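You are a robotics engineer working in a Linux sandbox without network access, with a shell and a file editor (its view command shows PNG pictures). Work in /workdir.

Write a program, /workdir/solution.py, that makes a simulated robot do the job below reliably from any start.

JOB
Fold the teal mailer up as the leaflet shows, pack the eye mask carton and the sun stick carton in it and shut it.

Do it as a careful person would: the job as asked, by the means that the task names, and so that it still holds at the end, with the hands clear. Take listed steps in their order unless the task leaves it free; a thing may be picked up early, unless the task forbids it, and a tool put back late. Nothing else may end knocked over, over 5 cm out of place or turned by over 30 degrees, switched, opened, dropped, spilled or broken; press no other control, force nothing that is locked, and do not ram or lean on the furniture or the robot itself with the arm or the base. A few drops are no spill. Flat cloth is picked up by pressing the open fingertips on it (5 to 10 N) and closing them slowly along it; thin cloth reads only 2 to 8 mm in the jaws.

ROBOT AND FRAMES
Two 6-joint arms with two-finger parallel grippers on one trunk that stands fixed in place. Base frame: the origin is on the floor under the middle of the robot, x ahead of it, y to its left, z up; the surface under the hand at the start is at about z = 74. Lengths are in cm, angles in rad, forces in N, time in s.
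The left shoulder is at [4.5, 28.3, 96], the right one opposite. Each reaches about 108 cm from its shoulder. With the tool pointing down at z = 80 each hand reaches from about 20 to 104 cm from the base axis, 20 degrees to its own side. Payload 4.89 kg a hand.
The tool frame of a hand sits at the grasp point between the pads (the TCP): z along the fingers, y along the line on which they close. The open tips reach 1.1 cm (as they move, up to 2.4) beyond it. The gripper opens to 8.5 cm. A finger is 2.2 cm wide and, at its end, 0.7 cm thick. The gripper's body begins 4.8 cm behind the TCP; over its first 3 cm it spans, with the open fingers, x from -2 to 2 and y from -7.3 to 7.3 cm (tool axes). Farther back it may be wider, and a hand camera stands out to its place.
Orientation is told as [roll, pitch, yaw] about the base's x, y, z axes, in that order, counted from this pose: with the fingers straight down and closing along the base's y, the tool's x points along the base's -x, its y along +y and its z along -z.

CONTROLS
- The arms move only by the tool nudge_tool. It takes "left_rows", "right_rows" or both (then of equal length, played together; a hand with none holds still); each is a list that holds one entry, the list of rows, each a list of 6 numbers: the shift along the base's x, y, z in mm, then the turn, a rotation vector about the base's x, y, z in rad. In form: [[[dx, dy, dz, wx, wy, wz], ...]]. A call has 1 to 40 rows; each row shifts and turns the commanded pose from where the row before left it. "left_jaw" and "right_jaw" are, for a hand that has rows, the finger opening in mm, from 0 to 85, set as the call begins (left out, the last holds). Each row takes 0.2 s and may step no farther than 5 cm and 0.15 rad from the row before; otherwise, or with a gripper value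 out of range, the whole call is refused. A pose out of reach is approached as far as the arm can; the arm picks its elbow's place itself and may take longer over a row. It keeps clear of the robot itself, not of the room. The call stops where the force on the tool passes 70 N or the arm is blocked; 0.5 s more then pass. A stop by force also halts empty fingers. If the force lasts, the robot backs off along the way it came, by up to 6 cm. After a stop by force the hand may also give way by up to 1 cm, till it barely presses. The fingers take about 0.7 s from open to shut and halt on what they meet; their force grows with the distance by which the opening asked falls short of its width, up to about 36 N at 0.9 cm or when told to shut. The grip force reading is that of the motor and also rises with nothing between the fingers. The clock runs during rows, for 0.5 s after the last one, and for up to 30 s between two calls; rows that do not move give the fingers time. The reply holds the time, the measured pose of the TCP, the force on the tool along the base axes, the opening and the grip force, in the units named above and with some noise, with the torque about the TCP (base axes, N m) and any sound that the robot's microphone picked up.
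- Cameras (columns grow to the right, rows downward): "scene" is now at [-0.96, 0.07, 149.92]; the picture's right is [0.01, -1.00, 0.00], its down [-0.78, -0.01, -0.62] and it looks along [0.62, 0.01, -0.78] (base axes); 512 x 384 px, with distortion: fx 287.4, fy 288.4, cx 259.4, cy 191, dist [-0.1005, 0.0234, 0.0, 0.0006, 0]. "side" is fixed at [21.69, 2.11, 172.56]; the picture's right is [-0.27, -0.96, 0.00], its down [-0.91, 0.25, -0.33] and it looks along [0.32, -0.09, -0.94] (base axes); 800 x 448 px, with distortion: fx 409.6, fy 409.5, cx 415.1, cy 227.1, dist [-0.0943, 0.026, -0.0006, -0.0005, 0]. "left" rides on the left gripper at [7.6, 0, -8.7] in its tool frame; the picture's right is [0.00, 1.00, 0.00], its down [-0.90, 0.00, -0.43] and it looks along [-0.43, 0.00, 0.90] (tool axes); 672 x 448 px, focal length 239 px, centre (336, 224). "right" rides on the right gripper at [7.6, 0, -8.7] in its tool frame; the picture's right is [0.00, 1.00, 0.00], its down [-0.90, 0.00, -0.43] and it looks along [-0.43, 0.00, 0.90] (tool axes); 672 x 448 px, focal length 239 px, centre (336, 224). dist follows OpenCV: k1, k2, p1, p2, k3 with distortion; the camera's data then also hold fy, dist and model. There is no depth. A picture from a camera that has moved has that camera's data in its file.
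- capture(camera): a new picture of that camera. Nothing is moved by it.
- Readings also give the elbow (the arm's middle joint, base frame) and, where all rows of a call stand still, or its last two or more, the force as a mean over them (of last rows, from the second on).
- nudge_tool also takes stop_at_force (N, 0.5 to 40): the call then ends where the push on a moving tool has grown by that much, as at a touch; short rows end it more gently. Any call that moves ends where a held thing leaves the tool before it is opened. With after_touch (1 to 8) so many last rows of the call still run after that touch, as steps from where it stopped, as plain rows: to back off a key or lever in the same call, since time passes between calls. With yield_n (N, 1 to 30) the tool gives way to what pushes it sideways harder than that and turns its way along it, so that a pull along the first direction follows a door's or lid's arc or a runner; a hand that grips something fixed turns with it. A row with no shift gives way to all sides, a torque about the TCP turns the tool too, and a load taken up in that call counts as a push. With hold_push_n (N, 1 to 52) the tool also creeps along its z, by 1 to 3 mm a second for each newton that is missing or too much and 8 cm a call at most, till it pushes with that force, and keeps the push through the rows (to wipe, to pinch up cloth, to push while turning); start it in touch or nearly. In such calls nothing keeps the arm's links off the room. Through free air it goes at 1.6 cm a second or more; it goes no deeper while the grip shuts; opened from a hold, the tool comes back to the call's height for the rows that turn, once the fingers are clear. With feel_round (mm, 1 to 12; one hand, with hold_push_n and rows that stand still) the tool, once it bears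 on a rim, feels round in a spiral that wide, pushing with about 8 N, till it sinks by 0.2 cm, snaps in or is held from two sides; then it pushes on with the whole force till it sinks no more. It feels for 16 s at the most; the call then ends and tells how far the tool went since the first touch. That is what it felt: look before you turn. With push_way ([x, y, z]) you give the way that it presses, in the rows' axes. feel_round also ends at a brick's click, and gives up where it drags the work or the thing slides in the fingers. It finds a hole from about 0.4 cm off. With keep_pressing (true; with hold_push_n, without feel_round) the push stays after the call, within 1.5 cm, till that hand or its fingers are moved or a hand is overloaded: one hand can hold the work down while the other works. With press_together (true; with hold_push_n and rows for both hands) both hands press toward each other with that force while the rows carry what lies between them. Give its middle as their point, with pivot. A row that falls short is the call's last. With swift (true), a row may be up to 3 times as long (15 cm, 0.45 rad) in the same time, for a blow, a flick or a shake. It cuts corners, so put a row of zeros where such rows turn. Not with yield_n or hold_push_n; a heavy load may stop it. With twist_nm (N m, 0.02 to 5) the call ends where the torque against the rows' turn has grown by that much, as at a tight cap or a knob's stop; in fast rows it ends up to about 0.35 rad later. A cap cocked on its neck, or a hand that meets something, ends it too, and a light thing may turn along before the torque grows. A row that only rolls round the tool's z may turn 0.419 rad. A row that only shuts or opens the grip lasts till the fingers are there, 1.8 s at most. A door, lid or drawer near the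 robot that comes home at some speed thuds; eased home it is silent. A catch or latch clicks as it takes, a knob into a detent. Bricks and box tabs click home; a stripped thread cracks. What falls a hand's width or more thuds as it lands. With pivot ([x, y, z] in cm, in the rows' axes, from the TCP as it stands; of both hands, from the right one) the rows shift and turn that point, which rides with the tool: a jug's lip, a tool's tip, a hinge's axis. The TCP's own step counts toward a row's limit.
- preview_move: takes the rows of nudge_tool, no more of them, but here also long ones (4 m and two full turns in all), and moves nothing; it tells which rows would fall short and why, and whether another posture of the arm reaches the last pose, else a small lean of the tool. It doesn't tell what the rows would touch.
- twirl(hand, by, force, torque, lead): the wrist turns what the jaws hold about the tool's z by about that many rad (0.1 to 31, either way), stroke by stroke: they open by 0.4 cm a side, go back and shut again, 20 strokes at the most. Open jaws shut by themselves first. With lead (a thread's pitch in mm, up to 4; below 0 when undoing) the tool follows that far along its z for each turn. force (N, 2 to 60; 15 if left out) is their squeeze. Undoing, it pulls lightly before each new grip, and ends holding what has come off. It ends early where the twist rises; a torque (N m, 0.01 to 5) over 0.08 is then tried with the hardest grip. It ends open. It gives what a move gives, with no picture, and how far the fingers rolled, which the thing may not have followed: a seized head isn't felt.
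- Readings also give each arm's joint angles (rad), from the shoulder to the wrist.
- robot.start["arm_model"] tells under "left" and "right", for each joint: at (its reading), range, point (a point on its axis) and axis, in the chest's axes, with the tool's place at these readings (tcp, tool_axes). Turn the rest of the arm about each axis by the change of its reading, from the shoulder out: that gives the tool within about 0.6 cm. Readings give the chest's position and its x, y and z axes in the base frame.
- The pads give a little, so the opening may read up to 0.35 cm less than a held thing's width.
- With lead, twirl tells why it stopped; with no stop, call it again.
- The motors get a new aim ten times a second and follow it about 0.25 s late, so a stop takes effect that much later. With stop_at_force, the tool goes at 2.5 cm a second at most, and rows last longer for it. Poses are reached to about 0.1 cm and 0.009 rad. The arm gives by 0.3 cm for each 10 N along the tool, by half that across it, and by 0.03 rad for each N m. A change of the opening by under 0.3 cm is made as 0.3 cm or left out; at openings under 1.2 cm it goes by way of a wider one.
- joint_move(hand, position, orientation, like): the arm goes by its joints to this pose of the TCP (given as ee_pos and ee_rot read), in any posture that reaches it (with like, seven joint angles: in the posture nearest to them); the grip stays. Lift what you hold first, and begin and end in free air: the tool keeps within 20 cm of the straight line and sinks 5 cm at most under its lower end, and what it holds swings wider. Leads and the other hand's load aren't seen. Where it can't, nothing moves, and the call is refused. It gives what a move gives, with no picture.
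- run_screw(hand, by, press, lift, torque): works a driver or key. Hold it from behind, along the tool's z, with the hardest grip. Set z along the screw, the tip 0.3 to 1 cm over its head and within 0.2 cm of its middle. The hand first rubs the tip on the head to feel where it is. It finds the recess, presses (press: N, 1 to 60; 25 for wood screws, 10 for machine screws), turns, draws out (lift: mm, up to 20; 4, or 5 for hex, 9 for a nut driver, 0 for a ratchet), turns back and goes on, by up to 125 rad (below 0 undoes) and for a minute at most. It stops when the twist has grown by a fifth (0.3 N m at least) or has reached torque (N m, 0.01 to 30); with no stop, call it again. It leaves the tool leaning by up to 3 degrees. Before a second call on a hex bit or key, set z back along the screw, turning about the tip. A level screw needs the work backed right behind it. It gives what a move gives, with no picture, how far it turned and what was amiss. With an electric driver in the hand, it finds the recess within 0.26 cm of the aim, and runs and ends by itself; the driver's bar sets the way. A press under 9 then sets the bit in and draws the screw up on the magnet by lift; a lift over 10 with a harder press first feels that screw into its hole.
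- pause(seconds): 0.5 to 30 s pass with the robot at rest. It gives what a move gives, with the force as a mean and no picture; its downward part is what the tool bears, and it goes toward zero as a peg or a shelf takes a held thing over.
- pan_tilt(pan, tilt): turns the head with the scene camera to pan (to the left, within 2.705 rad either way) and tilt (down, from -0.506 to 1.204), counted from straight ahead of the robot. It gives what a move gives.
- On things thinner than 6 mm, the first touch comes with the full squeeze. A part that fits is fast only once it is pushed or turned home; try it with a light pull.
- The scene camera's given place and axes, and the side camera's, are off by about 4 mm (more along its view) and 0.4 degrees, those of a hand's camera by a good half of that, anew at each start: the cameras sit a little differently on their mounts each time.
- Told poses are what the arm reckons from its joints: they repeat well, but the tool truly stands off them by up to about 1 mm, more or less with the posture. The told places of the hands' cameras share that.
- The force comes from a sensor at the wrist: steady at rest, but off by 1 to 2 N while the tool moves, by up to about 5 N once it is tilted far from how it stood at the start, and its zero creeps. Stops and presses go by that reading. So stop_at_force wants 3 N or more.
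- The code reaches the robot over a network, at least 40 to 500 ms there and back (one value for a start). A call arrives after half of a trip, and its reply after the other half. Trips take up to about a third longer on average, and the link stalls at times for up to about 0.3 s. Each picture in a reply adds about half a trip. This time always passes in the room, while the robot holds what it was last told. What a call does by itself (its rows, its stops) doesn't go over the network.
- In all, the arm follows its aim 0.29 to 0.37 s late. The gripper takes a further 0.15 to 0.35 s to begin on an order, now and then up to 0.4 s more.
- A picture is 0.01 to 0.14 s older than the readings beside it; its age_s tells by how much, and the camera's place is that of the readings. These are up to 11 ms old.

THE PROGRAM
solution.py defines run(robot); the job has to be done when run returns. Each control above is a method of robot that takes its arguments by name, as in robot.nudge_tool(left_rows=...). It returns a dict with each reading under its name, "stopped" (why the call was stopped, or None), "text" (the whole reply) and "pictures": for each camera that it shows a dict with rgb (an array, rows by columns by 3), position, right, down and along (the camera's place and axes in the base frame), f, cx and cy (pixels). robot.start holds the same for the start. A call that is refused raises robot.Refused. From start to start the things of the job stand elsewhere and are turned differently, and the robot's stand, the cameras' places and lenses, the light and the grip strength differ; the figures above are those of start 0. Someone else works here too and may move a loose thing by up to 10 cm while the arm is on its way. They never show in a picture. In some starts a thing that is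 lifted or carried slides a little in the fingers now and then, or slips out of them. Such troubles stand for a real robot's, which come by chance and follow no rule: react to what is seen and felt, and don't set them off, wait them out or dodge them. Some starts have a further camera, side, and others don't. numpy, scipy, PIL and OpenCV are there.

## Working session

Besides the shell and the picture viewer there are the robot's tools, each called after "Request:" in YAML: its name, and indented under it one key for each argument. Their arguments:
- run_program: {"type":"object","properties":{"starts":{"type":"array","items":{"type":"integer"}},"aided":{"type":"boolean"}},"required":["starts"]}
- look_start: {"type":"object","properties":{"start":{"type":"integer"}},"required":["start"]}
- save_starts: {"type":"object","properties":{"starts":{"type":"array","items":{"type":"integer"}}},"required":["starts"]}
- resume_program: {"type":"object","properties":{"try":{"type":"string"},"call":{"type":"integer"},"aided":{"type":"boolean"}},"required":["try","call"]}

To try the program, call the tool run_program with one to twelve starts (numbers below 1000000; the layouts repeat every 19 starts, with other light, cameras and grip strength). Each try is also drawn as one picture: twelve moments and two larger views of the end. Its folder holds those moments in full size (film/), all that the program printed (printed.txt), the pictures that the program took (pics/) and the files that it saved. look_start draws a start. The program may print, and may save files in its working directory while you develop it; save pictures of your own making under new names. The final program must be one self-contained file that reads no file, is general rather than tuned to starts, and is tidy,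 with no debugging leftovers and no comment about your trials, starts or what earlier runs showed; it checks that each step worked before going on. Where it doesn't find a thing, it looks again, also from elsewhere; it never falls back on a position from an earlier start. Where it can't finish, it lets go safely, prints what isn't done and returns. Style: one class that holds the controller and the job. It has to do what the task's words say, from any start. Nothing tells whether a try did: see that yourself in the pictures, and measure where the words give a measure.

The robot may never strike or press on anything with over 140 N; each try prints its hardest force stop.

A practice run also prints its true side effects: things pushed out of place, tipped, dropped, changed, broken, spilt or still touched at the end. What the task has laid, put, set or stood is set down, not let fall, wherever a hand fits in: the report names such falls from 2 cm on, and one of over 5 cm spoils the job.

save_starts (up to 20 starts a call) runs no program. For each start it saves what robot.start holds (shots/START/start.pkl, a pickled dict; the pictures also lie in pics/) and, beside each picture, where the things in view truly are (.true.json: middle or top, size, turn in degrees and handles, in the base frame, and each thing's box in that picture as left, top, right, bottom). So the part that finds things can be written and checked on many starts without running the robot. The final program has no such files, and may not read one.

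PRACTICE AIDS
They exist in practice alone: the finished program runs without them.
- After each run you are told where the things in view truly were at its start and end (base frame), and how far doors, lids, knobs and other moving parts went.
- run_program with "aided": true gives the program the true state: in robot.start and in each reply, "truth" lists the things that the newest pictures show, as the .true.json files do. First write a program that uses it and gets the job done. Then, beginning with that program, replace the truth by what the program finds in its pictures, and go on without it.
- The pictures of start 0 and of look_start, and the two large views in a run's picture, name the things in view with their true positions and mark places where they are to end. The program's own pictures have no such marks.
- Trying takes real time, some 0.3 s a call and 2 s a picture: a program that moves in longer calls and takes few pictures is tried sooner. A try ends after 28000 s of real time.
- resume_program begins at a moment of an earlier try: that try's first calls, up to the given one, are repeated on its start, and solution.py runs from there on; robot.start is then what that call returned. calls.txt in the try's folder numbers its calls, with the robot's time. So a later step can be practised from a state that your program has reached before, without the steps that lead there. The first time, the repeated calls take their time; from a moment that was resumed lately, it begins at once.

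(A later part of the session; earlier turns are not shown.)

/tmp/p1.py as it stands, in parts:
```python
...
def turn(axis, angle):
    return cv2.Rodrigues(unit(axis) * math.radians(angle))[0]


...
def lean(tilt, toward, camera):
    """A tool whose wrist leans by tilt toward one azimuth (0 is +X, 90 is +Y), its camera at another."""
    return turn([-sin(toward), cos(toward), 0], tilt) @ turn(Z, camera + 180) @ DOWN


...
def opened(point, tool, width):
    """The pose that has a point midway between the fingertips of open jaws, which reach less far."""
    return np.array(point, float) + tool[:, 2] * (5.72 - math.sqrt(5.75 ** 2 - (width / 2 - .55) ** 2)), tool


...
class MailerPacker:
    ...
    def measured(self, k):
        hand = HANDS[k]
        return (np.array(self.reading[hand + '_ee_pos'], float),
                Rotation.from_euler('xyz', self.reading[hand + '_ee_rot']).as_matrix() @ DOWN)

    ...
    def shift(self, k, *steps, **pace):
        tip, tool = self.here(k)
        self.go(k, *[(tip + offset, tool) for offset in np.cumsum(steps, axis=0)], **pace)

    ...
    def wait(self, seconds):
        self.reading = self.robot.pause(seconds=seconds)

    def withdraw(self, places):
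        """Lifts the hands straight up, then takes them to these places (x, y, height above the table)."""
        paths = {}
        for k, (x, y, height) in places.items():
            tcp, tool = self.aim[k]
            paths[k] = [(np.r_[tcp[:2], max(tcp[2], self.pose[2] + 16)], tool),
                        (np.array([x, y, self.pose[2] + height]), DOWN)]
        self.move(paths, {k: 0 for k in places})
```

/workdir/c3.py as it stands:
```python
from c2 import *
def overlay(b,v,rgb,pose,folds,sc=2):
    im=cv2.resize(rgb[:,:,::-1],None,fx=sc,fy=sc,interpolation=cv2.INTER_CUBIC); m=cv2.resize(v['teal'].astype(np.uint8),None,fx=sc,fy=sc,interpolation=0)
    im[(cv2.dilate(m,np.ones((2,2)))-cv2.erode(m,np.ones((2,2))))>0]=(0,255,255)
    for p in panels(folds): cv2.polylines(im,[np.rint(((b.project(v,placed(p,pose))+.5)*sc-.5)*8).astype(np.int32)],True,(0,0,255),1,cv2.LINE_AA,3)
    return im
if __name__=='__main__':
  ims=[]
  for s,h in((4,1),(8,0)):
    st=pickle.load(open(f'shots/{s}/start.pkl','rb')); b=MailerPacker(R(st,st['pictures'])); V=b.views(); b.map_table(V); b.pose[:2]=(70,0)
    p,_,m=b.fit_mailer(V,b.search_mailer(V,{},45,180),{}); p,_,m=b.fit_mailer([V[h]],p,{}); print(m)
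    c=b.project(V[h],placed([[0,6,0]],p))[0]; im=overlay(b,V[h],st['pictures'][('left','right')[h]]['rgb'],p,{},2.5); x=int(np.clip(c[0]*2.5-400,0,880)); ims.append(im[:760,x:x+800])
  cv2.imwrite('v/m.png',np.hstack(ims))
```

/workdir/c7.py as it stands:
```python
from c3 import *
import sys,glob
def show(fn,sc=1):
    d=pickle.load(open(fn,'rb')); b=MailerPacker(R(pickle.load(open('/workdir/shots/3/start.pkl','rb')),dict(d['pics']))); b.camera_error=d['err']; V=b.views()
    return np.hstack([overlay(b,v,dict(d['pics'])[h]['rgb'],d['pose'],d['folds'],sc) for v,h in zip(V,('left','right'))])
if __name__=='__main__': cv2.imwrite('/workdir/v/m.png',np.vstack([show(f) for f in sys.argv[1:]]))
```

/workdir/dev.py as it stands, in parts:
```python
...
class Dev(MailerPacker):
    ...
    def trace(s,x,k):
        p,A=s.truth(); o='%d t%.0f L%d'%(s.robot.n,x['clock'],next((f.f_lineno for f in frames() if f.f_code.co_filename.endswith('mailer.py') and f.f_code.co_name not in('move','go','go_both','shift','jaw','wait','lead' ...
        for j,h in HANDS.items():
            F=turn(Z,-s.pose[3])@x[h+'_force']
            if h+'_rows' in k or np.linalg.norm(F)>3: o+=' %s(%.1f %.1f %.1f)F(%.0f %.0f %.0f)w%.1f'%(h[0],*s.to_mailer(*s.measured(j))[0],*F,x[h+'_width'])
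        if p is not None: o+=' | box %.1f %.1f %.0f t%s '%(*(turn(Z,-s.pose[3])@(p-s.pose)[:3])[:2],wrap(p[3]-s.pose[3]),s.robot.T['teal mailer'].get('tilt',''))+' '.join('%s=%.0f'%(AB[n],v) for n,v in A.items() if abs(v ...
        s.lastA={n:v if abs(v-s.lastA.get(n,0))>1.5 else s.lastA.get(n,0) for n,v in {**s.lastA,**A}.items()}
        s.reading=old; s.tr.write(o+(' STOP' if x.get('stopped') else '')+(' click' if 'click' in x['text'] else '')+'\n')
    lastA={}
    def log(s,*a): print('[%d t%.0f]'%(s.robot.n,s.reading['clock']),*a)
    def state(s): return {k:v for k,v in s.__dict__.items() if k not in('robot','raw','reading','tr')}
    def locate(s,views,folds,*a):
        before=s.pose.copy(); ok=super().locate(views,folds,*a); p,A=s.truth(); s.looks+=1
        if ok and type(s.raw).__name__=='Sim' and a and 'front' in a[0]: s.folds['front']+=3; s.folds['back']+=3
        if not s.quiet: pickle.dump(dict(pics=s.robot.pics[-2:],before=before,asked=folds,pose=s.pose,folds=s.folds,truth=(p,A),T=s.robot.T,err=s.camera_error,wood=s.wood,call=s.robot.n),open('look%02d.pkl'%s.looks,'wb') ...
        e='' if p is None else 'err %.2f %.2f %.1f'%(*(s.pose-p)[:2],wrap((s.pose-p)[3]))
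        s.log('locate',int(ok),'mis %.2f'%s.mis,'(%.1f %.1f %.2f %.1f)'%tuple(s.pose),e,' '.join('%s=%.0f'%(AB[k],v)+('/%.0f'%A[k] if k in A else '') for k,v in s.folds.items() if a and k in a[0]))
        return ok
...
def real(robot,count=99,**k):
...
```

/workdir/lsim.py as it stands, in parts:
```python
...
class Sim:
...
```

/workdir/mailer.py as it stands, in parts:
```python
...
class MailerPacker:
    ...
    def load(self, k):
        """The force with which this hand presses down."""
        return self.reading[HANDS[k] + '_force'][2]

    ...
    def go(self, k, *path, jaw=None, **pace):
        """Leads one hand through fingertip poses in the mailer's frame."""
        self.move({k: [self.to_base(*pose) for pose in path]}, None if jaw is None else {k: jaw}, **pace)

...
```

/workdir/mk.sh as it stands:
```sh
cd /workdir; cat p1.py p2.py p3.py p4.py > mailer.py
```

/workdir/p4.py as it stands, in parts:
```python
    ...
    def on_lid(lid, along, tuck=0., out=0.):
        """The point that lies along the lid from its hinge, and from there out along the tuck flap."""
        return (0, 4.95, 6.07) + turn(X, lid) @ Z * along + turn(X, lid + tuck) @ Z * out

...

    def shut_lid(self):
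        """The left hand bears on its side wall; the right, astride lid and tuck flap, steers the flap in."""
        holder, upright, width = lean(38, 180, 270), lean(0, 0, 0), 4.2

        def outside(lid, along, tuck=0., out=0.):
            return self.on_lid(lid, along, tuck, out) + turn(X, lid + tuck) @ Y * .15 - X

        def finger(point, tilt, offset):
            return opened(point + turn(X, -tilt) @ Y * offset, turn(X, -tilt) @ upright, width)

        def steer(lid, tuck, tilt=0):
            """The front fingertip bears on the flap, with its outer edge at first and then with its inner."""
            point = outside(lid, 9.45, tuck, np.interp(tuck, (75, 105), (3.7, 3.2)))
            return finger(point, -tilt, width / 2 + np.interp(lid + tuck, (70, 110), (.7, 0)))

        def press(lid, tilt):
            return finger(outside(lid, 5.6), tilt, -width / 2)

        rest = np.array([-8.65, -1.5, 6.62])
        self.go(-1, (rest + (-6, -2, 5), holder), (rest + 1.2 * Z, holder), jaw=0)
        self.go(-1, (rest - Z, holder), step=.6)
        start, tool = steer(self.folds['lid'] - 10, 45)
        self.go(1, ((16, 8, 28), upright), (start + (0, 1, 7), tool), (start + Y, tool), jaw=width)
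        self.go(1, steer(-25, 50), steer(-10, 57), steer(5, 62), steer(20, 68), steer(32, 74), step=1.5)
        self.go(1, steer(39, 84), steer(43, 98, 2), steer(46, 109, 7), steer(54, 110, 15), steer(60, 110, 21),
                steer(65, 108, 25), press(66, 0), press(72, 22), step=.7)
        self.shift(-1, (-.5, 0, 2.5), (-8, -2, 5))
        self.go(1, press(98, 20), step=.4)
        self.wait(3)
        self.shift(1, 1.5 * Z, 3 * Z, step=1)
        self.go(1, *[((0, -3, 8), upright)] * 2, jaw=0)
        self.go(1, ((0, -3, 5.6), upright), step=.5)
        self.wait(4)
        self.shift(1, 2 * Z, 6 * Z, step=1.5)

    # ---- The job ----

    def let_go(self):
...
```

```bash
cd /workdir && cat > c13.py <<'E'
import pickle,glob,sys,numpy as np,cv2
np.set_printoptions(precision=2,suppress=True,linewidth=200)
DOWN=np.diag([-1.,1,-1]); A0=np.array([[0,1,0],[-.902,0,-.431],[-.431,0,.902]])
for s in sys.argv[1:]:
    ref={}
    for fn in sorted(glob.glob(f'runs/{s}/look*.pkl')):
        d=pickle.load(open(fn,'rb')); o='%s %3d'%(fn[-10:-4],d['call'])
        for h,p in d['pics']:
            k=1 if h=='right' else -1; A=np.array([p['right'],p['down'],p['along']]); R=A.T@A0; tcp=p['position']-R@(7.6,0,-8.7)
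            aim=np.array([d['before'][0]+5.5+2*k,d['before'][1]-17*k,d['before'][2]+30])
            if np.linalg.norm(tcp-aim)<2: o+=' %s %s rot %s'%(h[0],tcp-aim,np.degrees(cv2.Rodrigues(R@DOWN.T)[0][:,0]))
        print(o)
E
python c13.py 038_start24 038_start32
```

```text
look01   3
look02  16
look03  24 l [-0.03  0.03 -0.06] rot [0.1  0.12 0.03] r [-0.04  0.01 -0.08] rot [0.07 0.09 0.12]
look04  27
look05  47 l [0.04 0.04 0.01] rot [0.03 0.1  0.01] r [0.02 0.08 0.02] rot [0.02 0.03 0.03]
look06  64 l [-0.08  0.08  0.06] rot [ 0.08 -0.04  0.11] r [ 0.1   0.12 -0.08] rot [0.1  0.   0.03]
look07  79 l [-0.03  0.07  0.01] rot [ 0.01  0.08 -0.  ] r [-0.   -0.01  0.02] rot [-0.05  0.09  0.36]
look08  98 l [-0.1   0.1  -0.01] rot [ 0.18 -0.05 -0.16] r [-0.04 -0.02  0.04] rot [ 0.1  -0.18  0.24]
look09 107 r [-0.04  0.01  0.04] rot [ 0.1  -0.18  0.24] r [-0.05  0.01  0.04] rot [ 0.11 -0.18  0.24]
look10 151 l [-0.19  0.08  0.2 ] rot [-0.14  0.38  0.35] r [-0.01 -0.01  0.12] rot [ 0.09  0.19 -0.13]
look11 186 l [-0.16 -0.05  0.22] rot [0.11 0.13 0.17] r [-0.01  0.1   0.12] rot [-0.1  -0.19  0.19]
look12 198 l [-0.22  0.05  0.22] rot [-0.06 -0.01  0.33] r [-0.03  0.05  0.12] rot [-0.12 -0.17  0.21]
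look13 210 l [-0.27  0.11  0.23] rot [-0.07 -0.04  0.26] r [0.01 0.03 0.14] rot [-0.14 -0.01  0.15]
look14 226 l [-0.23  0.18  0.24] rot [-0.01  0.14  0.26] r [-0.09  0.08  0.2 ] rot [0.16 0.02 0.2 ]
look15 242 l [-0.21  0.28  0.24] rot [-0.17  0.28  0.21] r [0.   0.12 0.44] rot [-0.1  -0.18  0.13]
look01   3
look02  16
look03  24 l [-0.08 -0.13  0.05] rot [-0.02  0.18 -0.25] r [-0.09 -0.11 -0.04] rot [-0.09  0.1   0.06]
look04  27
look05  47 l [-0.   -0.17 -0.03] rot [-0.14  0.12 -0.07] r [-0.08 -0.   -0.09] rot [-0.08 -0.    0.19]
look06  64 l [-0.03 -0.06  0.02] rot [-0.25 -0.16  0.24] r [-0.03 -0.04 -0.08] rot [-0.31 -0.23  0.02]
look07  79 l [-0.06 -0.11  0.09] rot [-0.04 -0.02 -0.1 ] r [ 0.04 -0.07 -0.07] rot [-0.12 -0.15 -0.13]
look08  98 l [-0.16 -0.1   0.1 ] rot [-0.05  0.17 -0.09] r [-0.03 -0.13  0.05] rot [-0.04 -0.02 -0.11]
look09 107 r [-0.09 -0.05  0.05] rot [-0.04 -0.02 -0.11] r [-0.1  -0.05  0.05] rot [ 0.02 -0.01 -0.1 ]
look10 109 r [-0.05  0.16  0.05] rot [ 0.02 -0.01 -0.1 ] r [-0.04  0.16  0.05] rot [ 0.02 -0.01 -0.1 ]
look11 118 r [-0.04  0.18  0.05] rot [ 0.02 -0.01 -0.1 ] r [-0.04  0.18  0.05] rot [ 0.02 -0.01 -0.1 ]
look12 162 l [-0.15 -0.15  0.2 ] rot [-0.24  0.08  0.06] r [ 0.   -0.12  0.11] rot [-0.12  0.05 -0.12]
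look13 197 l [-0.15 -0.21  0.21] rot [-0.35 -0.11 -0.04] r [-0.01 -0.07  0.17] rot [-0.22 -0.19  0.05]
look14 206 l [-0.06 -0.13  0.03] rot [ 0.04 -0.06 -0.22] r [ 0.01  0.01 -0.03] rot [-0.19 -0.22  0.12]
look15 221 l [-0.08 -0.01  0.1 ] rot [-0.24 -0.14  0.07] r [ 0.07 -0.05 -0.12] rot [-0.21 -0.21  0.13]
look16 233 l [-0.09 -0.03  0.1 ] rot [-0.25 -0.13 -0.02] r [-0.   -0.17 -0.02] rot [-0.11 -0.15  0.06]
look17 250 l [ 0.04 -0.08  0.04] rot [-0.27  0.06  0.09] r [ 0.1   0.02 -0.11] rot [-0.05 -0.06  0.08]
```

```bash
cd /workdir && python - <<'E'
s=open('dev.py').read()
s=s.replace("    lastA={}\n","    lastA={}; fine=False\n    def go(s,k,*path,**kw):\n        if not s.fine: return super().go(k,*path,**kw)\n        for p in path: super().go(k,p,**kw)\n")
open('dev.py','w').write(s)
E
cat > solution.py <<'E'
import sys; sys.path.insert(0,'/workdir')
import dev
class D(dev.Dev):
    fine=True
    def fold(s,action,creases): action()
def run(robot):
    dev.Dev=D; dev.real(robot,count=1)
E
python - <<'E'
import sys,os,pickle; sys.path.insert(0,'/workdir')
import lsim,dev,solution
dev.Dev=solution.D; os.chdir('l/3'); r=lsim.Sim(3); r.load(pickle.load(open('state8.pkl','rb'))[1]); dev.Dev.quiet=True; dev.run(r,'state8.pkl',9,10)
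E
sed 's/ l([^ ]* [^ ]* [^ ]* [^ ]* [^ ]*//' l/3/trace.txt
```

```text
[31 t414] == 9 shut the lid Fmax 21 19
##  F=85 tuck=87 lid=92 B=91 |  | 
The mailer is folded, packed and shut.
1 t375 L991 | box 0.2 0.4 1 t0 
2 t376 L991 | box 0.2 0.4 1 t0 
3 t377 L992 | box 0.2 0.4 1 t0 
4 t380 L994 r(16.0 8.0 28.0)F(0 -0 -0)w4.2 | box 0.2 0.4 1 t0 
5 t381 L994 r(-1.0 16.8 22.3)F(0 -0 -0)w4.2 | box 0.2 0.4 1 t0 
6 t382 L994 r(-1.0 16.8 15.3)F(0 0 -0)w4.2 | box 0.2 0.4 1 t0 
7 t384 L995 r(-1.0 10.3 17.9)F(0 0 -0)w4.2 | box 0.2 0.4 1 t0 B=88 lid=-21
8 t385 L995 r(-1.0 6.8 17.8)F(0 1 0)w4.2 | box 0.2 0.4 1 t0 B=91 lid=-11 tuck=59
9 t386 L995 r(-1.0 3.6 16.9)F(0 1 1)w4.2 | box 0.2 0.4 1 t0 lid=0 tuck=70
10 t387 L995 r(-1.0 0.5 15.3)F(0 -1 7)w4.2 | box 0.2 0.4 1 t0 lid=10 tuck=79
11 t388 L995 r(-1.0 -1.5 13.1)F(0 0 1)w4.2 | box 0.2 0.4 1 t0 lid=32 tuck=71
12 t389 L996 r(-1.0 -2.0 11.5)F(0 -1 2)w4.2 | box 0.2 0.4 1 t0 lid=42 tuck=74
13 t390 L996 r(-1.0 -1.7 10.5)F(0 -2 3)w4.2 | box 0.2 0.4 1 t0 lid=46 tuck=89
14 t391 L996 r(-1.0 -1.4 10.0)F(0 -3 3)w4.2 | box 0.2 0.4 1 t0 lid=48 tuck=100
15 t392 L996 r(-1.0 -1.8 9.0)F(0 -3 2)w4.2 | box 0.2 0.4 1 t0 lid=57
16 t393 L996 r(-1.0 -2.1 8.3)F(0 -3 2)w4.2 | box 0.2 0.4 1 t0 lid=62
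17 t393 L996 r(-1.0 -2.2 7.7)F(0 -1 2)w4.2 | box 0.2 0.4 1 t0 lid=66
18 t395 L996 r(-1.0 -2.2 8.4)F(-0 0 3)w4.2 | box 0.2 0.4 1 t0 
19 t396 L996 r(-1.0 -2.3 8.7)F(0 1 3)w4.2 | box 0.2 0.4 1 t0 lid=71
20 t397 L998 r(-1.0 -2.3 8.7)F(0 1 3)w4.2 | box 0.2 0.4 1 t0 
21 t398 L998 r(-1.0 -2.3 8.7)F(0 1 3)w4.2 | box 0.2 0.4 1 t0 
22 t400 L999 r(-1.0 -2.6 6.7)F(0 1 19)w4.2 | box 0.2 0.4 1 t0 lid=92 tuck=87
23 t403 L1000 r(-1.0 -2.6 6.7)F(0 0 19)w4.2 | box 0.2 0.4 1 t0 
24 t404 L1001 r(-1.0 -2.7 7.5)F(-0 -0 -0)w4.2 | box 0.2 0.4 1 t0 
25 t405 L1001 r(-1.0 -2.7 10.5)F(-0 -0 -0)w4.2 | box 0.2 0.4 1 t0 
26 t406 L1002 r(-0.0 -3.0 8.0)F(-0 0 -0)w0.0 | box 0.2 0.4 1 t0 
27 t407 L1002 r(-0.0 -3.0 8.0)F(-0 0 -0)w0.0 | box 0.2 0.4 1 t0 
28 t408 L1003 r(-0.0 -3.0 5.8)F(0 0 5)w0.0 | box 0.2 0.4 1 t0 
29 t412 L1004 r(-0.0 -3.0 5.8)F(0 -0 5)w0.0 | box 0.2 0.4 1 t0 
30 t413 L1005 r(0.0 -3.0 7.6)F(-0 -0 -0)w0.0 | box 0.2 0.4 1 t0 
31 t414 L1005 r(0.0 -3.0 13.6)F(-0 0 -0)w0.0 | box 0.2 0.4 1 t0 
```

Request:
resume_program:
  try: "038_start24"
  call: 210
  aided: true

```text
start 24: the program ran to its end; ended at 523 s after 32 calls; force stops 0; side effects: none; picture: runs/039_start24/film.png
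truly, at the start (base frame, cm): teal mailer middle [75.2, 5.3, 74.1], turned -147.0 degrees; eye mask carton middle [64.4, 45.2, 74.9], turned 180.0 degrees; teal mailer inside top [75.5, 4.9, 74.3], turned -147.0 degrees; sun stick carton middle [63.7, -21.8, 74.9], turned 166.0 degrees; pink rugby ball middle [87.5, 42.0, 79.6], turned 93.0 degrees; teal mailer right back ear middle [70.2, -7.3, 74.1], turned to 0.0 degrees (shut 90.0, open 0.0); teal mailer right inner wall middle [59.6, -5.1, 74.1], turned to -0.0 degrees (shut 90.0, open 0.0); teal mailer right lid wing middle [75.2, -13.4, 74.1], turned to 0.0 degrees (shut 90.0, open 0.0); teal mailer right wall top middle [62.2, -3.3, 74.1], turned to -0.0 degrees (shut 90.0, open 0.0); teal mailer left front ear middle [80.3, 17.8, 74.1], turned to -0.0 degrees (shut 90.0, open 0.0); teal mailer right outer wall middle [65.0, -1.5, 74.1], turned to -0.0 degrees (shut 90.0, open 0.0); teal mailer front wall middle [70.9, 11.8, 74.1], turned to 0.0 degrees (shut 90.0, open 0.0); teal mailer right front ear middle [61.7, 5.6, 74.1], turned to -0.0 degrees (shut 90.0, open 0.0); teal mailer back wall middle [79.6, -1.3, 74.1], turned to -0.0 degrees (shut 90.0, open 0.0); teal mailer lid middle [83.8, -7.7, 74.1], turned to -0.0 degrees (shut 90.0, open 0.0); teal mailer tuck flap middle [87.8, -13.8, 74.1], turned to -0.0 degrees (shut 90.0, open 0.0)
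truly, at the end (base frame, cm): teal mailer middle [63.5, -0.5, 74.1], turned -88.0 degrees; eye mask carton middle [63.2, -0.5, 75.2], turned 93.0 degrees; teal mailer inside top [63.9, -0.5, 74.3], turned -88.0 degrees; sun stick carton middle [63.4, -1.3, 77.0], turned -87.0 degrees; teal mailer tuck flap middle [58.1, -0.7, 85.1], turned to 47.1 degrees (shut 90.0, open 0.0); teal mailer lid middle [64.4, -0.5, 82.8], turned to 53.0 degrees (shut 90.0, open 0.0); teal mailer left lid wing middle [62.9, 7.4, 81.1], turned to 96.1 degrees (shut 90.0, open 0.0); teal mailer right lid wing middle [63.6, -8.4, 81.1], turned to 98.8 degrees (shut 90.0, open 0.0); teal mailer front wall middle [58.7, -0.7, 77.1], turned to 90.9 degrees (shut 90.0, open 0.0); teal mailer left wall top middle [63.2, 8.5, 80.0], turned to 94.5 degrees (shut 90.0, open 0.0); teal mailer right wall top middle [63.9, -9.5, 80.1], turned to 83.5 degrees (shut 90.0, open 0.0); teal mailer left front ear middle [60.4, 8.4, 76.9], turned to 89.4 degrees (shut 90.0, open 0.0); teal mailer back wall middle [68.4, -0.3, 77.1], turned to 91.2 degrees (shut 90.0, open 0.0); teal mailer left inner wall middle [63.2, 8.1, 77.1], turned to 84.8 degrees (shut 90.0, open 0.0); teal mailer left outer wall middle [63.1, 8.8, 77.1], turned to 89.6 degrees (shut 90.0, open 0.0); teal mailer right inner wall middle [63.9, -9.1, 77.3], turned to 95.8 degrees (shut 90.0, open 0.0)
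truly, parts that move: teal mailer right back ear turns from 90 (shut) to 0 (open) degrees: 0 at the start, -7.3 to 145.2 on the way, 89.4 at the end; teal mailer right inner wall turns from 90 (shut) to 0 (open) degrees: -0 at the start, -0 to 108.7 on the way, 95.8 at the end; teal mailer right lid wing turns from 90 (shut) to 0 (open) degrees: 0 at the start, 0 to 167.2 on the way, 98.8 at the end; teal mailer right wall top turns from 90 (shut) to 0 (open) degrees: -0 at the start, -0 to 98.9 on the way, 83.5 at the end; teal mailer left front ear turns from 90 (shut) to 0 (open) degrees: -0 at the start, -7.4 to 151 on the way, 89.4 at the end; teal mailer right outer wall turns from 90 (shut) to 0 (open) degrees: -0 at the start, -0 to 90.3 on the way, 89.6 at the end; teal mailer front wall turns from 90 (shut) to 0 (open) degrees: 0 at the start, 0 to 138.4 on the way, 90.9 at the end; teal mailer right front ear turns from 90 (shut) to 0 (open) degrees: -0 at the start, -7.4 to 147.3 on the way, 89.4 at the end
resumed 0.6310931836350498 {'state': '/workdir/runs/038_start24/state8.pkl', 'first': 9, 'last': 10}
The mailer is folded, packed and shut.
```

```bash
cd /workdir; sed 's/ l([^ ]* [^ ]* [^ ]* [^ ]* [^ ]*//' runs/039_start24/trace.txt; ls runs/039_start24/film
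```

```text
1 t470 L991 | box -0.1 -0.1 -0 t0 
2 t472 L991 | box -0.1 -0.1 -0 t0 
3 t473 L992 | box -0.1 -0.1 -0 t0 
4 t477 L994 r(15.9 7.9 28.3)F(-0 -0 0)w4.2 | box -0.1 -0.1 -0 t0 
5 t478 L994 r(-1.1 15.1 23.7)F(-0 -0 0)w4.2 | box -0.1 -0.1 -0 t0 Lt=86 Li=93
6 t480 L994 r(-1.1 15.1 16.8)F(-1 -0 0)w4.2 | box -0.1 -0.1 -0 t0 
7 t481 L995 r(-1.1 10.2 18.1)F(0 -1 0)w4.2 | box -0.1 -0.1 -0 t0 lid=-23
8 t483 L995 r(-1.1 6.7 18.1)F(-0 1 1)w4.2 | box -0.1 -0.1 -0 t0 lid=-11 tuck=52
9 t484 L995 r(-1.1 3.4 17.2)F(-0 1 1)w4.2 | box -0.1 -0.1 -0 t0 B=91 lid=2 tuck=60
10 t485 L995 r(-1.1 0.4 15.4)F(-0 -0 2)w4.2 | box -0.1 -0.1 -0 t0 lid=18 tuck=64
11 t487 L995 r(-1.1 -1.6 13.3)F(-0 -0 2)w4.2 | box -0.1 -0.1 -0 t0 lid=31 tuck=67
12 t488 L996 r(-1.1 -2.2 11.8)F(-0 -1 4)w4.3 | box -0.1 -0.1 -0 t0 lid=38 tuck=76
13 t489 L996 r(-1.1 -1.8 10.8)F(-0 -2 4)w4.3 | box -0.1 -0.1 -0 t0 lid=41 tuck=90
14 t490 L996 r(-1.2 -1.5 10.3)F(-1 -3 4)w4.3 | box -0.1 -0.1 -0 t0 lid=43 tuck=102
15 t491 L996 r(-1.1 -1.9 9.3)F(-1 -3 4)w4.3 | box -0.1 0.0 -0 t0 lid=50 tuck=104
16 t492 L996 r(-1.1 -2.2 8.6)F(-1 -3 4)w4.3 | box -0.1 0.0 -0 t0 lid=56
17 t494 L996 r(-1.1 -2.3 8.3)F(-0 -0 7)w4.4 | box -0.1 0.0 -0 t0 
18 t496 L996 r(-1.1 -2.4 8.6)F(-1 -1 2)w4.2 | box -0.1 0.0 -0 t0 lid=59 tuck=95 STOP
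19 t497 L996 r(-1.1 -2.3 8.5)F(-1 -4 7)w4.2 | box -0.1 0.2 -0 t0 lid=64 tuck=85 Lt=94 Li=85 Lw=100
20 t499 L996 r(-1.1 -2.2 8.6)F(-1 1 5)w4.2 | box -0.1 0.2 -0 t0 lid=68 tuck=59 Lw=105
21 t501 L998 r(-1.0 -2.3 8.5)F(-0 0 4)w4.2 | box -0.1 0.2 -0 t0 lid=70 Lw=96
22 t502 L998 r(-1.0 -2.3 8.5)F(2 0 3)w4.2 | box -0.1 0.2 -0 t0 
23 t504 L999 r(-1.0 -2.5 6.1)F(-0 2 4)w4.4 | box -0.2 -0.6 -0 t0 lid=85 tuck=50
24 t508 L1000 r(-1.0 -2.5 6.1)F(-0 2 4)w4.4 | box -0.2 -0.6 -0 t0 
25 t509 L1001 r(-1.0 -2.6 7.5)F(-0 -1 2)w4.2 | box -0.2 -0.6 -0 t0 lid=76
26 t510 L1001 r(-1.0 -2.6 10.4)F(0 -1 0)w4.2 | box -0.2 -0.8 1 t0 lid=54
27 t512 L1002 r(-0.0 -2.9 8.0)F(0 0 1)w0.0 | box 0.3 1.3 -0 t0 lid=78
28 t513 L1002 r(-0.0 -2.9 8.0)F(0 0 1)w0.0 | box 0.3 1.3 -0 t0 
29 t515 L1003 r(-0.0 -3.0 6.4)F(3 -5 21)w0.0 | box 0.3 1.3 -0 t0 lid=87 tuck=36
30 t520 L1004 r(-0.1 -2.9 6.4)F(2 -4 20)w0.0 | box 0.3 1.3 -0 t0 tuck=30
31 t521 L1005 r(-0.1 -2.9 7.5)F(0 0 0)w0.0 | box 0.3 1.3 -0 t0 lid=80 tuck=47
32 t522 L1005 r(-0.1 -2.9 13.5)F(-0 -0 -0)w0.0 | box 0.3 1.3 -0 t0 lid=53 Ri=96
00_0s.png
01_36s.png
02_67s.png
03_87s.png
04_118s.png
05_149s.png
06_191s.png
07_242s.png
08_301s.png
09_355s.png
10_443s.png
11_523s.png
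```

```bash
cd /workdir && python - <<'E'
s=open('p4.py').read()
a=s.index("    def shut_lid(self):"); b=s.index("    # ---- The job ----")
s=s[:a]+'''    def shut_lid(self):
        """The left hand bears on its side wall; the right, astride lid and tuck flap, steers the flap in."""
        holder, upright, width = lean(38, 180, 270), lean(0, 0, 0), 4.2

        def outside(lid, along, tuck=0., out=0.):
            return self.on_lid(lid, along, tuck, out) + turn(X, lid + tuck) @ Y * .15 - X

        def finger(point, tilt, offset):
            return opened(point + turn(X, tilt) @ Y * offset, turn(X, tilt) @ upright, width)

        def steer(lid, tuck, tilt=0):
            """The front fingertip bears on the flap, with its outer edge at first and then with its inner."""
            point = outside(lid, 9.45, tuck, np.interp(tuck, (75, 105), (3.7, 3.2)))
            return finger(point, tilt, width / 2 + np.interp(lid + tuck, (70, 110), (.7, 0)))

        def press(lid, tilt):
            return finger(outside(lid, 5.6), tilt, -width / 2)

        rest = np.array([-8.65, -1.5, 6.62])
        self.go(-1, (rest + (-6, -2, 5), holder), (rest + 1.2 * Z, holder), jaw=0)
        self.go(-1, (rest - Z, holder), step=.6)
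        start, tool = steer(self.folds['lid'] - 10, 45)
        self.go(1, ((16, 8, 28), upright), (start + (0, 1, 7), tool), (start + Y, tool), jaw=width)
        self.settle(1)
        self.go(1, steer(-25, 50), steer(-10, 57), steer(5, 62), steer(20, 68), steer(32, 74), step=1.5)
        self.go(1, steer(39, 84), steer(43, 98), steer(45, 111, 2), steer(48, 119, 4), steer(55, 120, 10), steer(61, 119, 16),
                steer(66, 113, 22), press(69, 8), press(76, -20), step=.7)
        self.shift(-1, (-.5, 0, 2.5), (-8, -2, 5))
        self.go(1, press(98, -20), step=.4)
        self.wait(3)
        self.shift(1, 1.5 * Z, 3 * Z, step=1)
        self.go(1, *[((0, -3, 8), upright)] * 2, jaw=0)
        self.go(1, ((0, -3, 5.6), upright), step=.5)
        self.wait(4)
        self.shift(1, 2 * Z, 6 * Z, step=1.5)

'''+s[b:]
open('p4.py','w').write(s)
s=open('p1.py').read()
s=s.replace('''    def withdraw(self, places):''','''    def settle(self, *hands):
        """Takes the poses at which free hands have come to rest as their aims, so that no offset builds up."""
        self.wait(.5)
        self.aim.update({k: self.measured(k) for k in hands})

    def withdraw(self, places):''')
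open('p1.py','w').write(s)
E
sh mk.sh; cat > c14.py <<'E'
import sys,os,pickle; sys.path.insert(0,'/workdir')
import lsim,dev,solution
s=int(sys.argv[1]); st=int(sys.argv[2]) if len(sys.argv)>2 else 9
dev.Dev=solution.D; os.chdir(f'l/{s}'); r=lsim.Sim(s); r.load(pickle.load(open(f'state{st-1}.pkl','rb'))[1]); dev.Dev.quiet=True; dev.run(r,f'state{st-1}.pkl',st,st+1)
E
python c14.py 3; sed 's/ l([^ ]* [^ ]* [^ ]* [^ ]* [^ ]*//' l/3/trace.txt | sed -n 7,26p
```

```text
[33 t415] == 9 shut the lid Fmax 21 18
##  F=85 tuck=84 lid=95 B=88 |  | 
The mailer is folded, packed and shut.
7 t383 L265 | box 0.2 0.4 1 t0 
8 t384 L1001 r(-1.0 10.3 17.9)F(0 0 -0)w4.2 | box 0.2 0.4 1 t0 B=88 lid=-21
9 t385 L1001 r(-1.0 6.8 17.8)F(0 1 0)w4.2 | box 0.2 0.4 1 t0 B=91 lid=-11 tuck=59
10 t387 L1001 r(-1.0 3.6 16.9)F(0 1 1)w4.2 | box 0.2 0.4 1 t0 lid=0 tuck=70
11 t388 L1001 r(-1.0 0.5 15.3)F(0 -0 7)w4.2 | box 0.2 0.4 1 t0 lid=10 tuck=79
12 t389 L1001 r(-1.0 -1.5 13.1)F(0 0 1)w4.2 | box 0.2 0.4 1 t0 lid=32 tuck=71
13 t390 L1002 r(-1.0 -2.0 11.5)F(0 -1 2)w4.2 | box 0.2 0.4 1 t0 lid=42 tuck=74
14 t391 L1002 r(-1.0 -1.7 10.4)F(0 -2 3)w4.2 | box 0.2 0.4 1 t0 lid=47 tuck=87
15 t391 L1002 r(-1.0 -1.2 9.9)F(0 -3 3)w4.2 | box 0.2 0.4 1 t0 B=89 lid=50 tuck=99
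16 t392 L1002 r(-1.0 -1.0 9.4)F(-0 -3 4)w4.3 | box 0.2 0.4 1 t0 B=86 lid=57
17 t393 L1002 r(-1.0 -1.3 8.6)F(0 -3 3)w4.3 | box 0.2 0.4 1 t0 lid=64 tuck=101
18 t394 L1002 r(-1.0 -1.5 7.9)F(0 -2 2)w4.3 | box 0.2 0.4 1 t0 lid=70
19 t395 L1002 r(-1.0 -2.0 7.4)F(0 -2 1)w4.2 | box 0.2 0.4 1 t0 lid=74 tuck=95
20 t396 L1002 r(-1.0 -2.2 7.9)F(0 1 3)w4.2 | box 0.2 0.4 1 t0 
21 t397 L1002 r(-1.0 -2.4 8.2)F(0 1 3)w4.2 | box 0.2 0.4 1 t0 B=88 lid=79
22 t398 L1004 | box 0.2 0.4 1 t0 
23 t399 L1004 | box 0.2 0.4 1 t0 
24 t400 L1005 r(-1.0 -2.6 6.7)F(0 0 18)w4.2 | box 0.2 0.4 1 t0 lid=95 tuck=84
25 t403 L1006 r(-1.0 -2.6 6.7)F(0 -0 18)w4.2 | box 0.2 0.4 1 t0 
26 t404 L1007 r(-1.0 -2.7 7.5)F(-0 -0 -0)w4.2 | box 0.2 0.4 1 t0 
```

Request:
resume_program:
  try: "038_start24"
  call: 210
  aided: true

```text
start 24: the program ran to its end; ended at 525 s after 34 calls; force stops 0; side effects: none; picture: runs/040_start24/film.png
truly, at the start (base frame, cm): teal mailer middle [75.2, 5.3, 74.1], turned -147.0 degrees; eye mask carton middle [64.4, 45.2, 74.9], turned 180.0 degrees; teal mailer inside top [75.5, 4.9, 74.3], turned -147.0 degrees; sun stick carton middle [63.7, -21.8, 74.9], turned 166.0 degrees; pink rugby ball middle [87.5, 42.0, 79.6], turned 93.0 degrees; teal mailer right back ear middle [70.2, -7.3, 74.1], turned to 0.0 degrees (shut 90.0, open 0.0); teal mailer right inner wall middle [59.6, -5.1, 74.1], turned to -0.0 degrees (shut 90.0, open 0.0); teal mailer right lid wing middle [75.2, -13.4, 74.1], turned to 0.0 degrees (shut 90.0, open 0.0); teal mailer right wall top middle [62.2, -3.3, 74.1], turned to -0.0 degrees (shut 90.0, open 0.0); teal mailer left front ear middle [80.3, 17.8, 74.1], turned to -0.0 degrees (shut 90.0, open 0.0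); teal mailer right outer wall middle [65.0, -1.5, 74.1], turned to -0.0 degrees (shut 90.0, open 0.0); teal mailer front wall middle [70.9, 11.8, 74.1], turned to 0.0 degrees (shut 90.0, open 0.0); teal mailer right front ear middle [61.7, 5.6, 74.1], turned to -0.0 degrees (shut 90.0, open 0.0); teal mailer back wall middle [79.6, -1.3, 74.1], turned to -0.0 degrees (shut 90.0, open 0.0); teal mailer lid middle [83.8, -7.7, 74.1], turned to -0.0 degrees (shut 90.0, open 0.0); teal mailer tuck flap middle [87.8, -13.8, 74.1], turned to -0.0 degrees (shut 90.0, open 0.0)
truly, at the end (base frame, cm): teal mailer middle [61.9, -0.1, 74.1], turned -88.0 degrees; eye mask carton middle [61.5, -0.1, 75.2], turned 92.0 degrees; teal mailer inside top [62.3, -0.1, 74.3], turned -88.0 degrees; sun stick carton middle [61.6, -0.8, 77.0], turned -88.0 degrees; teal mailer lid middle [61.9, -0.1, 79.8], turned to 91.5 degrees (shut 90.0, open 0.0); teal mailer front wall middle [56.9, -0.2, 77.1], turned to 89.1 degrees (shut 90.0, open 0.0); teal mailer tuck flap middle [57.2, -0.2, 77.0], turned to 88.1 degrees (shut 90.0, open 0.0); teal mailer left wall top middle [61.6, 8.9, 80.0], turned to 94.1 degrees (shut 90.0, open 0.0); teal mailer right wall top middle [62.1, -9.1, 80.1], turned to 82.9 degrees (shut 90.0, open 0.0); teal mailer right lid wing middle [62.3, -8.0, 77.7], turned to 98.9 degrees (shut 90.0, open 0.0); teal mailer back wall middle [66.7, 0.0, 77.1], turned to 91.3 degrees (shut 90.0, open 0.0); teal mailer left lid wing middle [61.8, 7.9, 77.7], turned to 96.1 degrees (shut 90.0, open 0.0); teal mailer left outer wall middle [61.6, 9.2, 77.1], turned to 89.6 degrees (shut 90.0, open 0.0); teal mailer right inner wall middle [62.1, -8.7, 77.3], turned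 to 96.3 degrees (shut 90.0, open 0.0); teal mailer left inner wall middle [61.6, 8.5, 77.1], turned to 85.2 degrees (shut 90.0, open 0.0); teal mailer right front ear middle [59.3, -9.2, 77.0], turned to 89.4 degrees (shut 90.0, open 0.0)
truly, parts that move: teal mailer right back ear turns from 90 (shut) to 0 (open) degrees: 0 at the start, 0 to 89.4 on the way, 89.4 at the end; teal mailer right inner wall turns from 90 (shut) to 0 (open) degrees: -0 at the start, -0 to 96.4 on the way, 96.3 at the end; teal mailer right lid wing turns from 90 (shut) to 0 (open) degrees: 0 at the start, 0 to 99 on the way, 98.9 at the end; teal mailer right wall top turns from 90 (shut) to 0 (open) degrees: -0 at the start, -0 to 82.9 on the way, 82.9 at the end; teal mailer left front ear turns from 90 (shut) to 0 (open) degrees: -0 at the start, -0 to 90.1 on the way, 89.4 at the end; teal mailer right outer wall turns from 90 (shut) to 0 (open) degrees: -0 at the start, -0 to 89.6 on the way, 89.6 at the end; teal mailer front wall turns from 90 (shut) to 0 (open) degrees: 0 at the start, 0 to 89.4 on the way, 89.1 at the end; teal mailer right front ear turns from 90 (shut) to 0 (open) degrees: -0 at the start, -0 to 89.4 on the way, 89.4 at the end
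resumed 0.5916156698395361 {'state': '/workdir/runs/038_start24/state8.pkl', 'first': 9, 'last': 10}
The mailer is folded, packed and shut.
```

```bash
cd /workdir; sed 's/ l([^ ]* [^ ]* [^ ]* [^ ]* [^ ]*//' runs/040_start24/trace.txt | sed -n '6,$p'
```

```text
6 t480 L999 r(-1.1 15.1 16.8)F(-1 -0 0)w4.2 | box -0.1 -0.1 -0 t0 
7 t481 L265 | box -0.1 -0.1 -0 t0 
8 t482 L1001 r(-1.0 10.3 17.8)F(-0 0 0)w4.2 | box -0.1 -0.1 -0 t0 lid=-23
9 t484 L1001 r(-1.0 6.8 17.8)F(-0 1 0)w4.2 | box -0.1 -0.1 -0 t0 lid=-10 tuck=53
10 t485 L1001 r(-1.0 3.5 16.9)F(0 0 1)w4.2 | box -0.1 -0.1 -0 t0 B=91 lid=4 tuck=60
11 t486 L1001 r(-1.0 0.5 15.1)F(1 0 1)w4.2 | box -0.1 -0.1 -0 t0 lid=20 tuck=64
12 t488 L1001 r(-1.1 -1.5 13.1)F(-0 -1 2)w4.2 | box -0.1 -0.1 -0 t0 lid=33 tuck=68
13 t489 L1002 r(-1.1 -2.0 11.6)F(-0 -1 3)w4.2 | box -0.1 -0.1 -0 t0 lid=39 tuck=79
14 t490 L1002 r(-1.0 -1.7 10.5)F(0 -3 5)w4.3 | box -0.1 -0.1 -0 t0 lid=43 tuck=93
15 t491 L1002 r(-1.0 -1.1 9.9)F(1 -3 4)w4.3 | box -0.1 -0.1 -0 t0 tuck=108
16 t492 L1002 r(-1.0 -1.0 9.4)F(1 -4 4)w4.3 | box -0.1 0.0 -0 t0 lid=47 tuck=114
17 t493 L1002 r(-1.0 -1.2 8.6)F(-1 -3 4)w4.3 | box -0.1 0.0 -0 t0 lid=53
18 t495 L1002 r(-1.0 -1.5 8.0)F(-0 -2 4)w4.3 | box -0.1 0.0 -0 t0 lid=58 tuck=116
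19 t497 L1002 r(-1.1 -1.7 7.5)F(-0 3 3)w4.4 | box -0.1 0.0 -0 t0 lid=61
20 t499 L1002 r(-1.0 -2.2 7.9)F(-0 1 2)w4.2 | box -0.1 0.0 -0 t0 lid=63 tuck=106 STOP
21 t500 L1002 r(-1.0 -2.2 7.9)F(0 1 4)w4.2 | box -0.1 0.0 -0 t0 Lt=94 Li=85 Lw=100
22 t502 L1002 r(-1.0 -2.3 8.4)F(1 2 7)w4.2 | box -0.1 0.0 -0 t0 lid=69 tuck=104 Lw=107
23 t503 L1004 r(-1.0 -2.4 8.2)F(1 0 3)w4.2 | box -0.1 0.0 -0 t0 lid=72 Lw=96
24 t505 L1004 r(-1.0 -2.4 8.2)F(2 -0 3)w4.2 | box -0.1 0.0 -0 t0 
25 t507 L1005 r(-1.0 -2.5 6.3)F(-0 3 7)w4.2 | box -0.2 -0.2 -0 t0 lid=92 tuck=88
26 t510 L1006 r(-1.0 -2.5 6.2)F(-0 2 6)w4.3 | box -0.2 -0.3 -0 t0 
27 t512 L1007 r(-1.0 -2.7 7.4)F(0 -0 -0)w4.2 | box -0.2 -0.3 -0 t0 
28 t513 L1007 r(-1.0 -2.6 10.4)F(-0 -0 -0)w4.2 | box -0.2 -0.3 -0 t0 
29 t515 L1008 r(-0.0 -2.9 7.9)F(0 -0 0)w0.0 | box -0.2 -0.3 -0 t0 
30 t516 L1008 r(-0.0 -3.0 7.9)F(0 0 1)w0.0 | box -0.2 -0.3 -0 t0 
31 t518 L1009 r(-0.0 -3.0 5.8)F(1 -2 6)w0.0 | box -0.2 -0.3 -0 t0 
32 t522 L1010 r(-0.0 -3.0 5.8)F(0 -2 7)w0.0 | box -0.2 -0.3 -0 t0 
33 t523 L1011 r(-0.0 -3.0 7.6)F(-0 -0 0)w0.0 | box -0.2 -0.3 -0 t0 
34 t525 L1011 r(0.0 -3.0 13.5)F(0 -0 -0)w0.0 | box -0.2 -0.3 -0 t0 
```

```bash
cd /workdir; python - <<'E'
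import pickle,glob
for f in sorted(glob.glob('/workdir/runs/038_start21/look*.pkl')): print(f[-10:],pickle.load(open(f,'rb'))['call'],end='; ')
E
python c7.py runs/038_start21/look12.pkl
```

```text
look01.pkl 3; look02.pkl 6; look03.pkl 14; look04.pkl 17; look05.pkl 37; look06.pkl 54; look07.pkl 69; look08.pkl 88; look09.pkl 97; look10.pkl 99; look11.pkl 108; look12.pkl 152; look13.pkl 187; look14.pkl 222; look15.pkl 234; look16.pkl 246; look17.pkl 262; 
```

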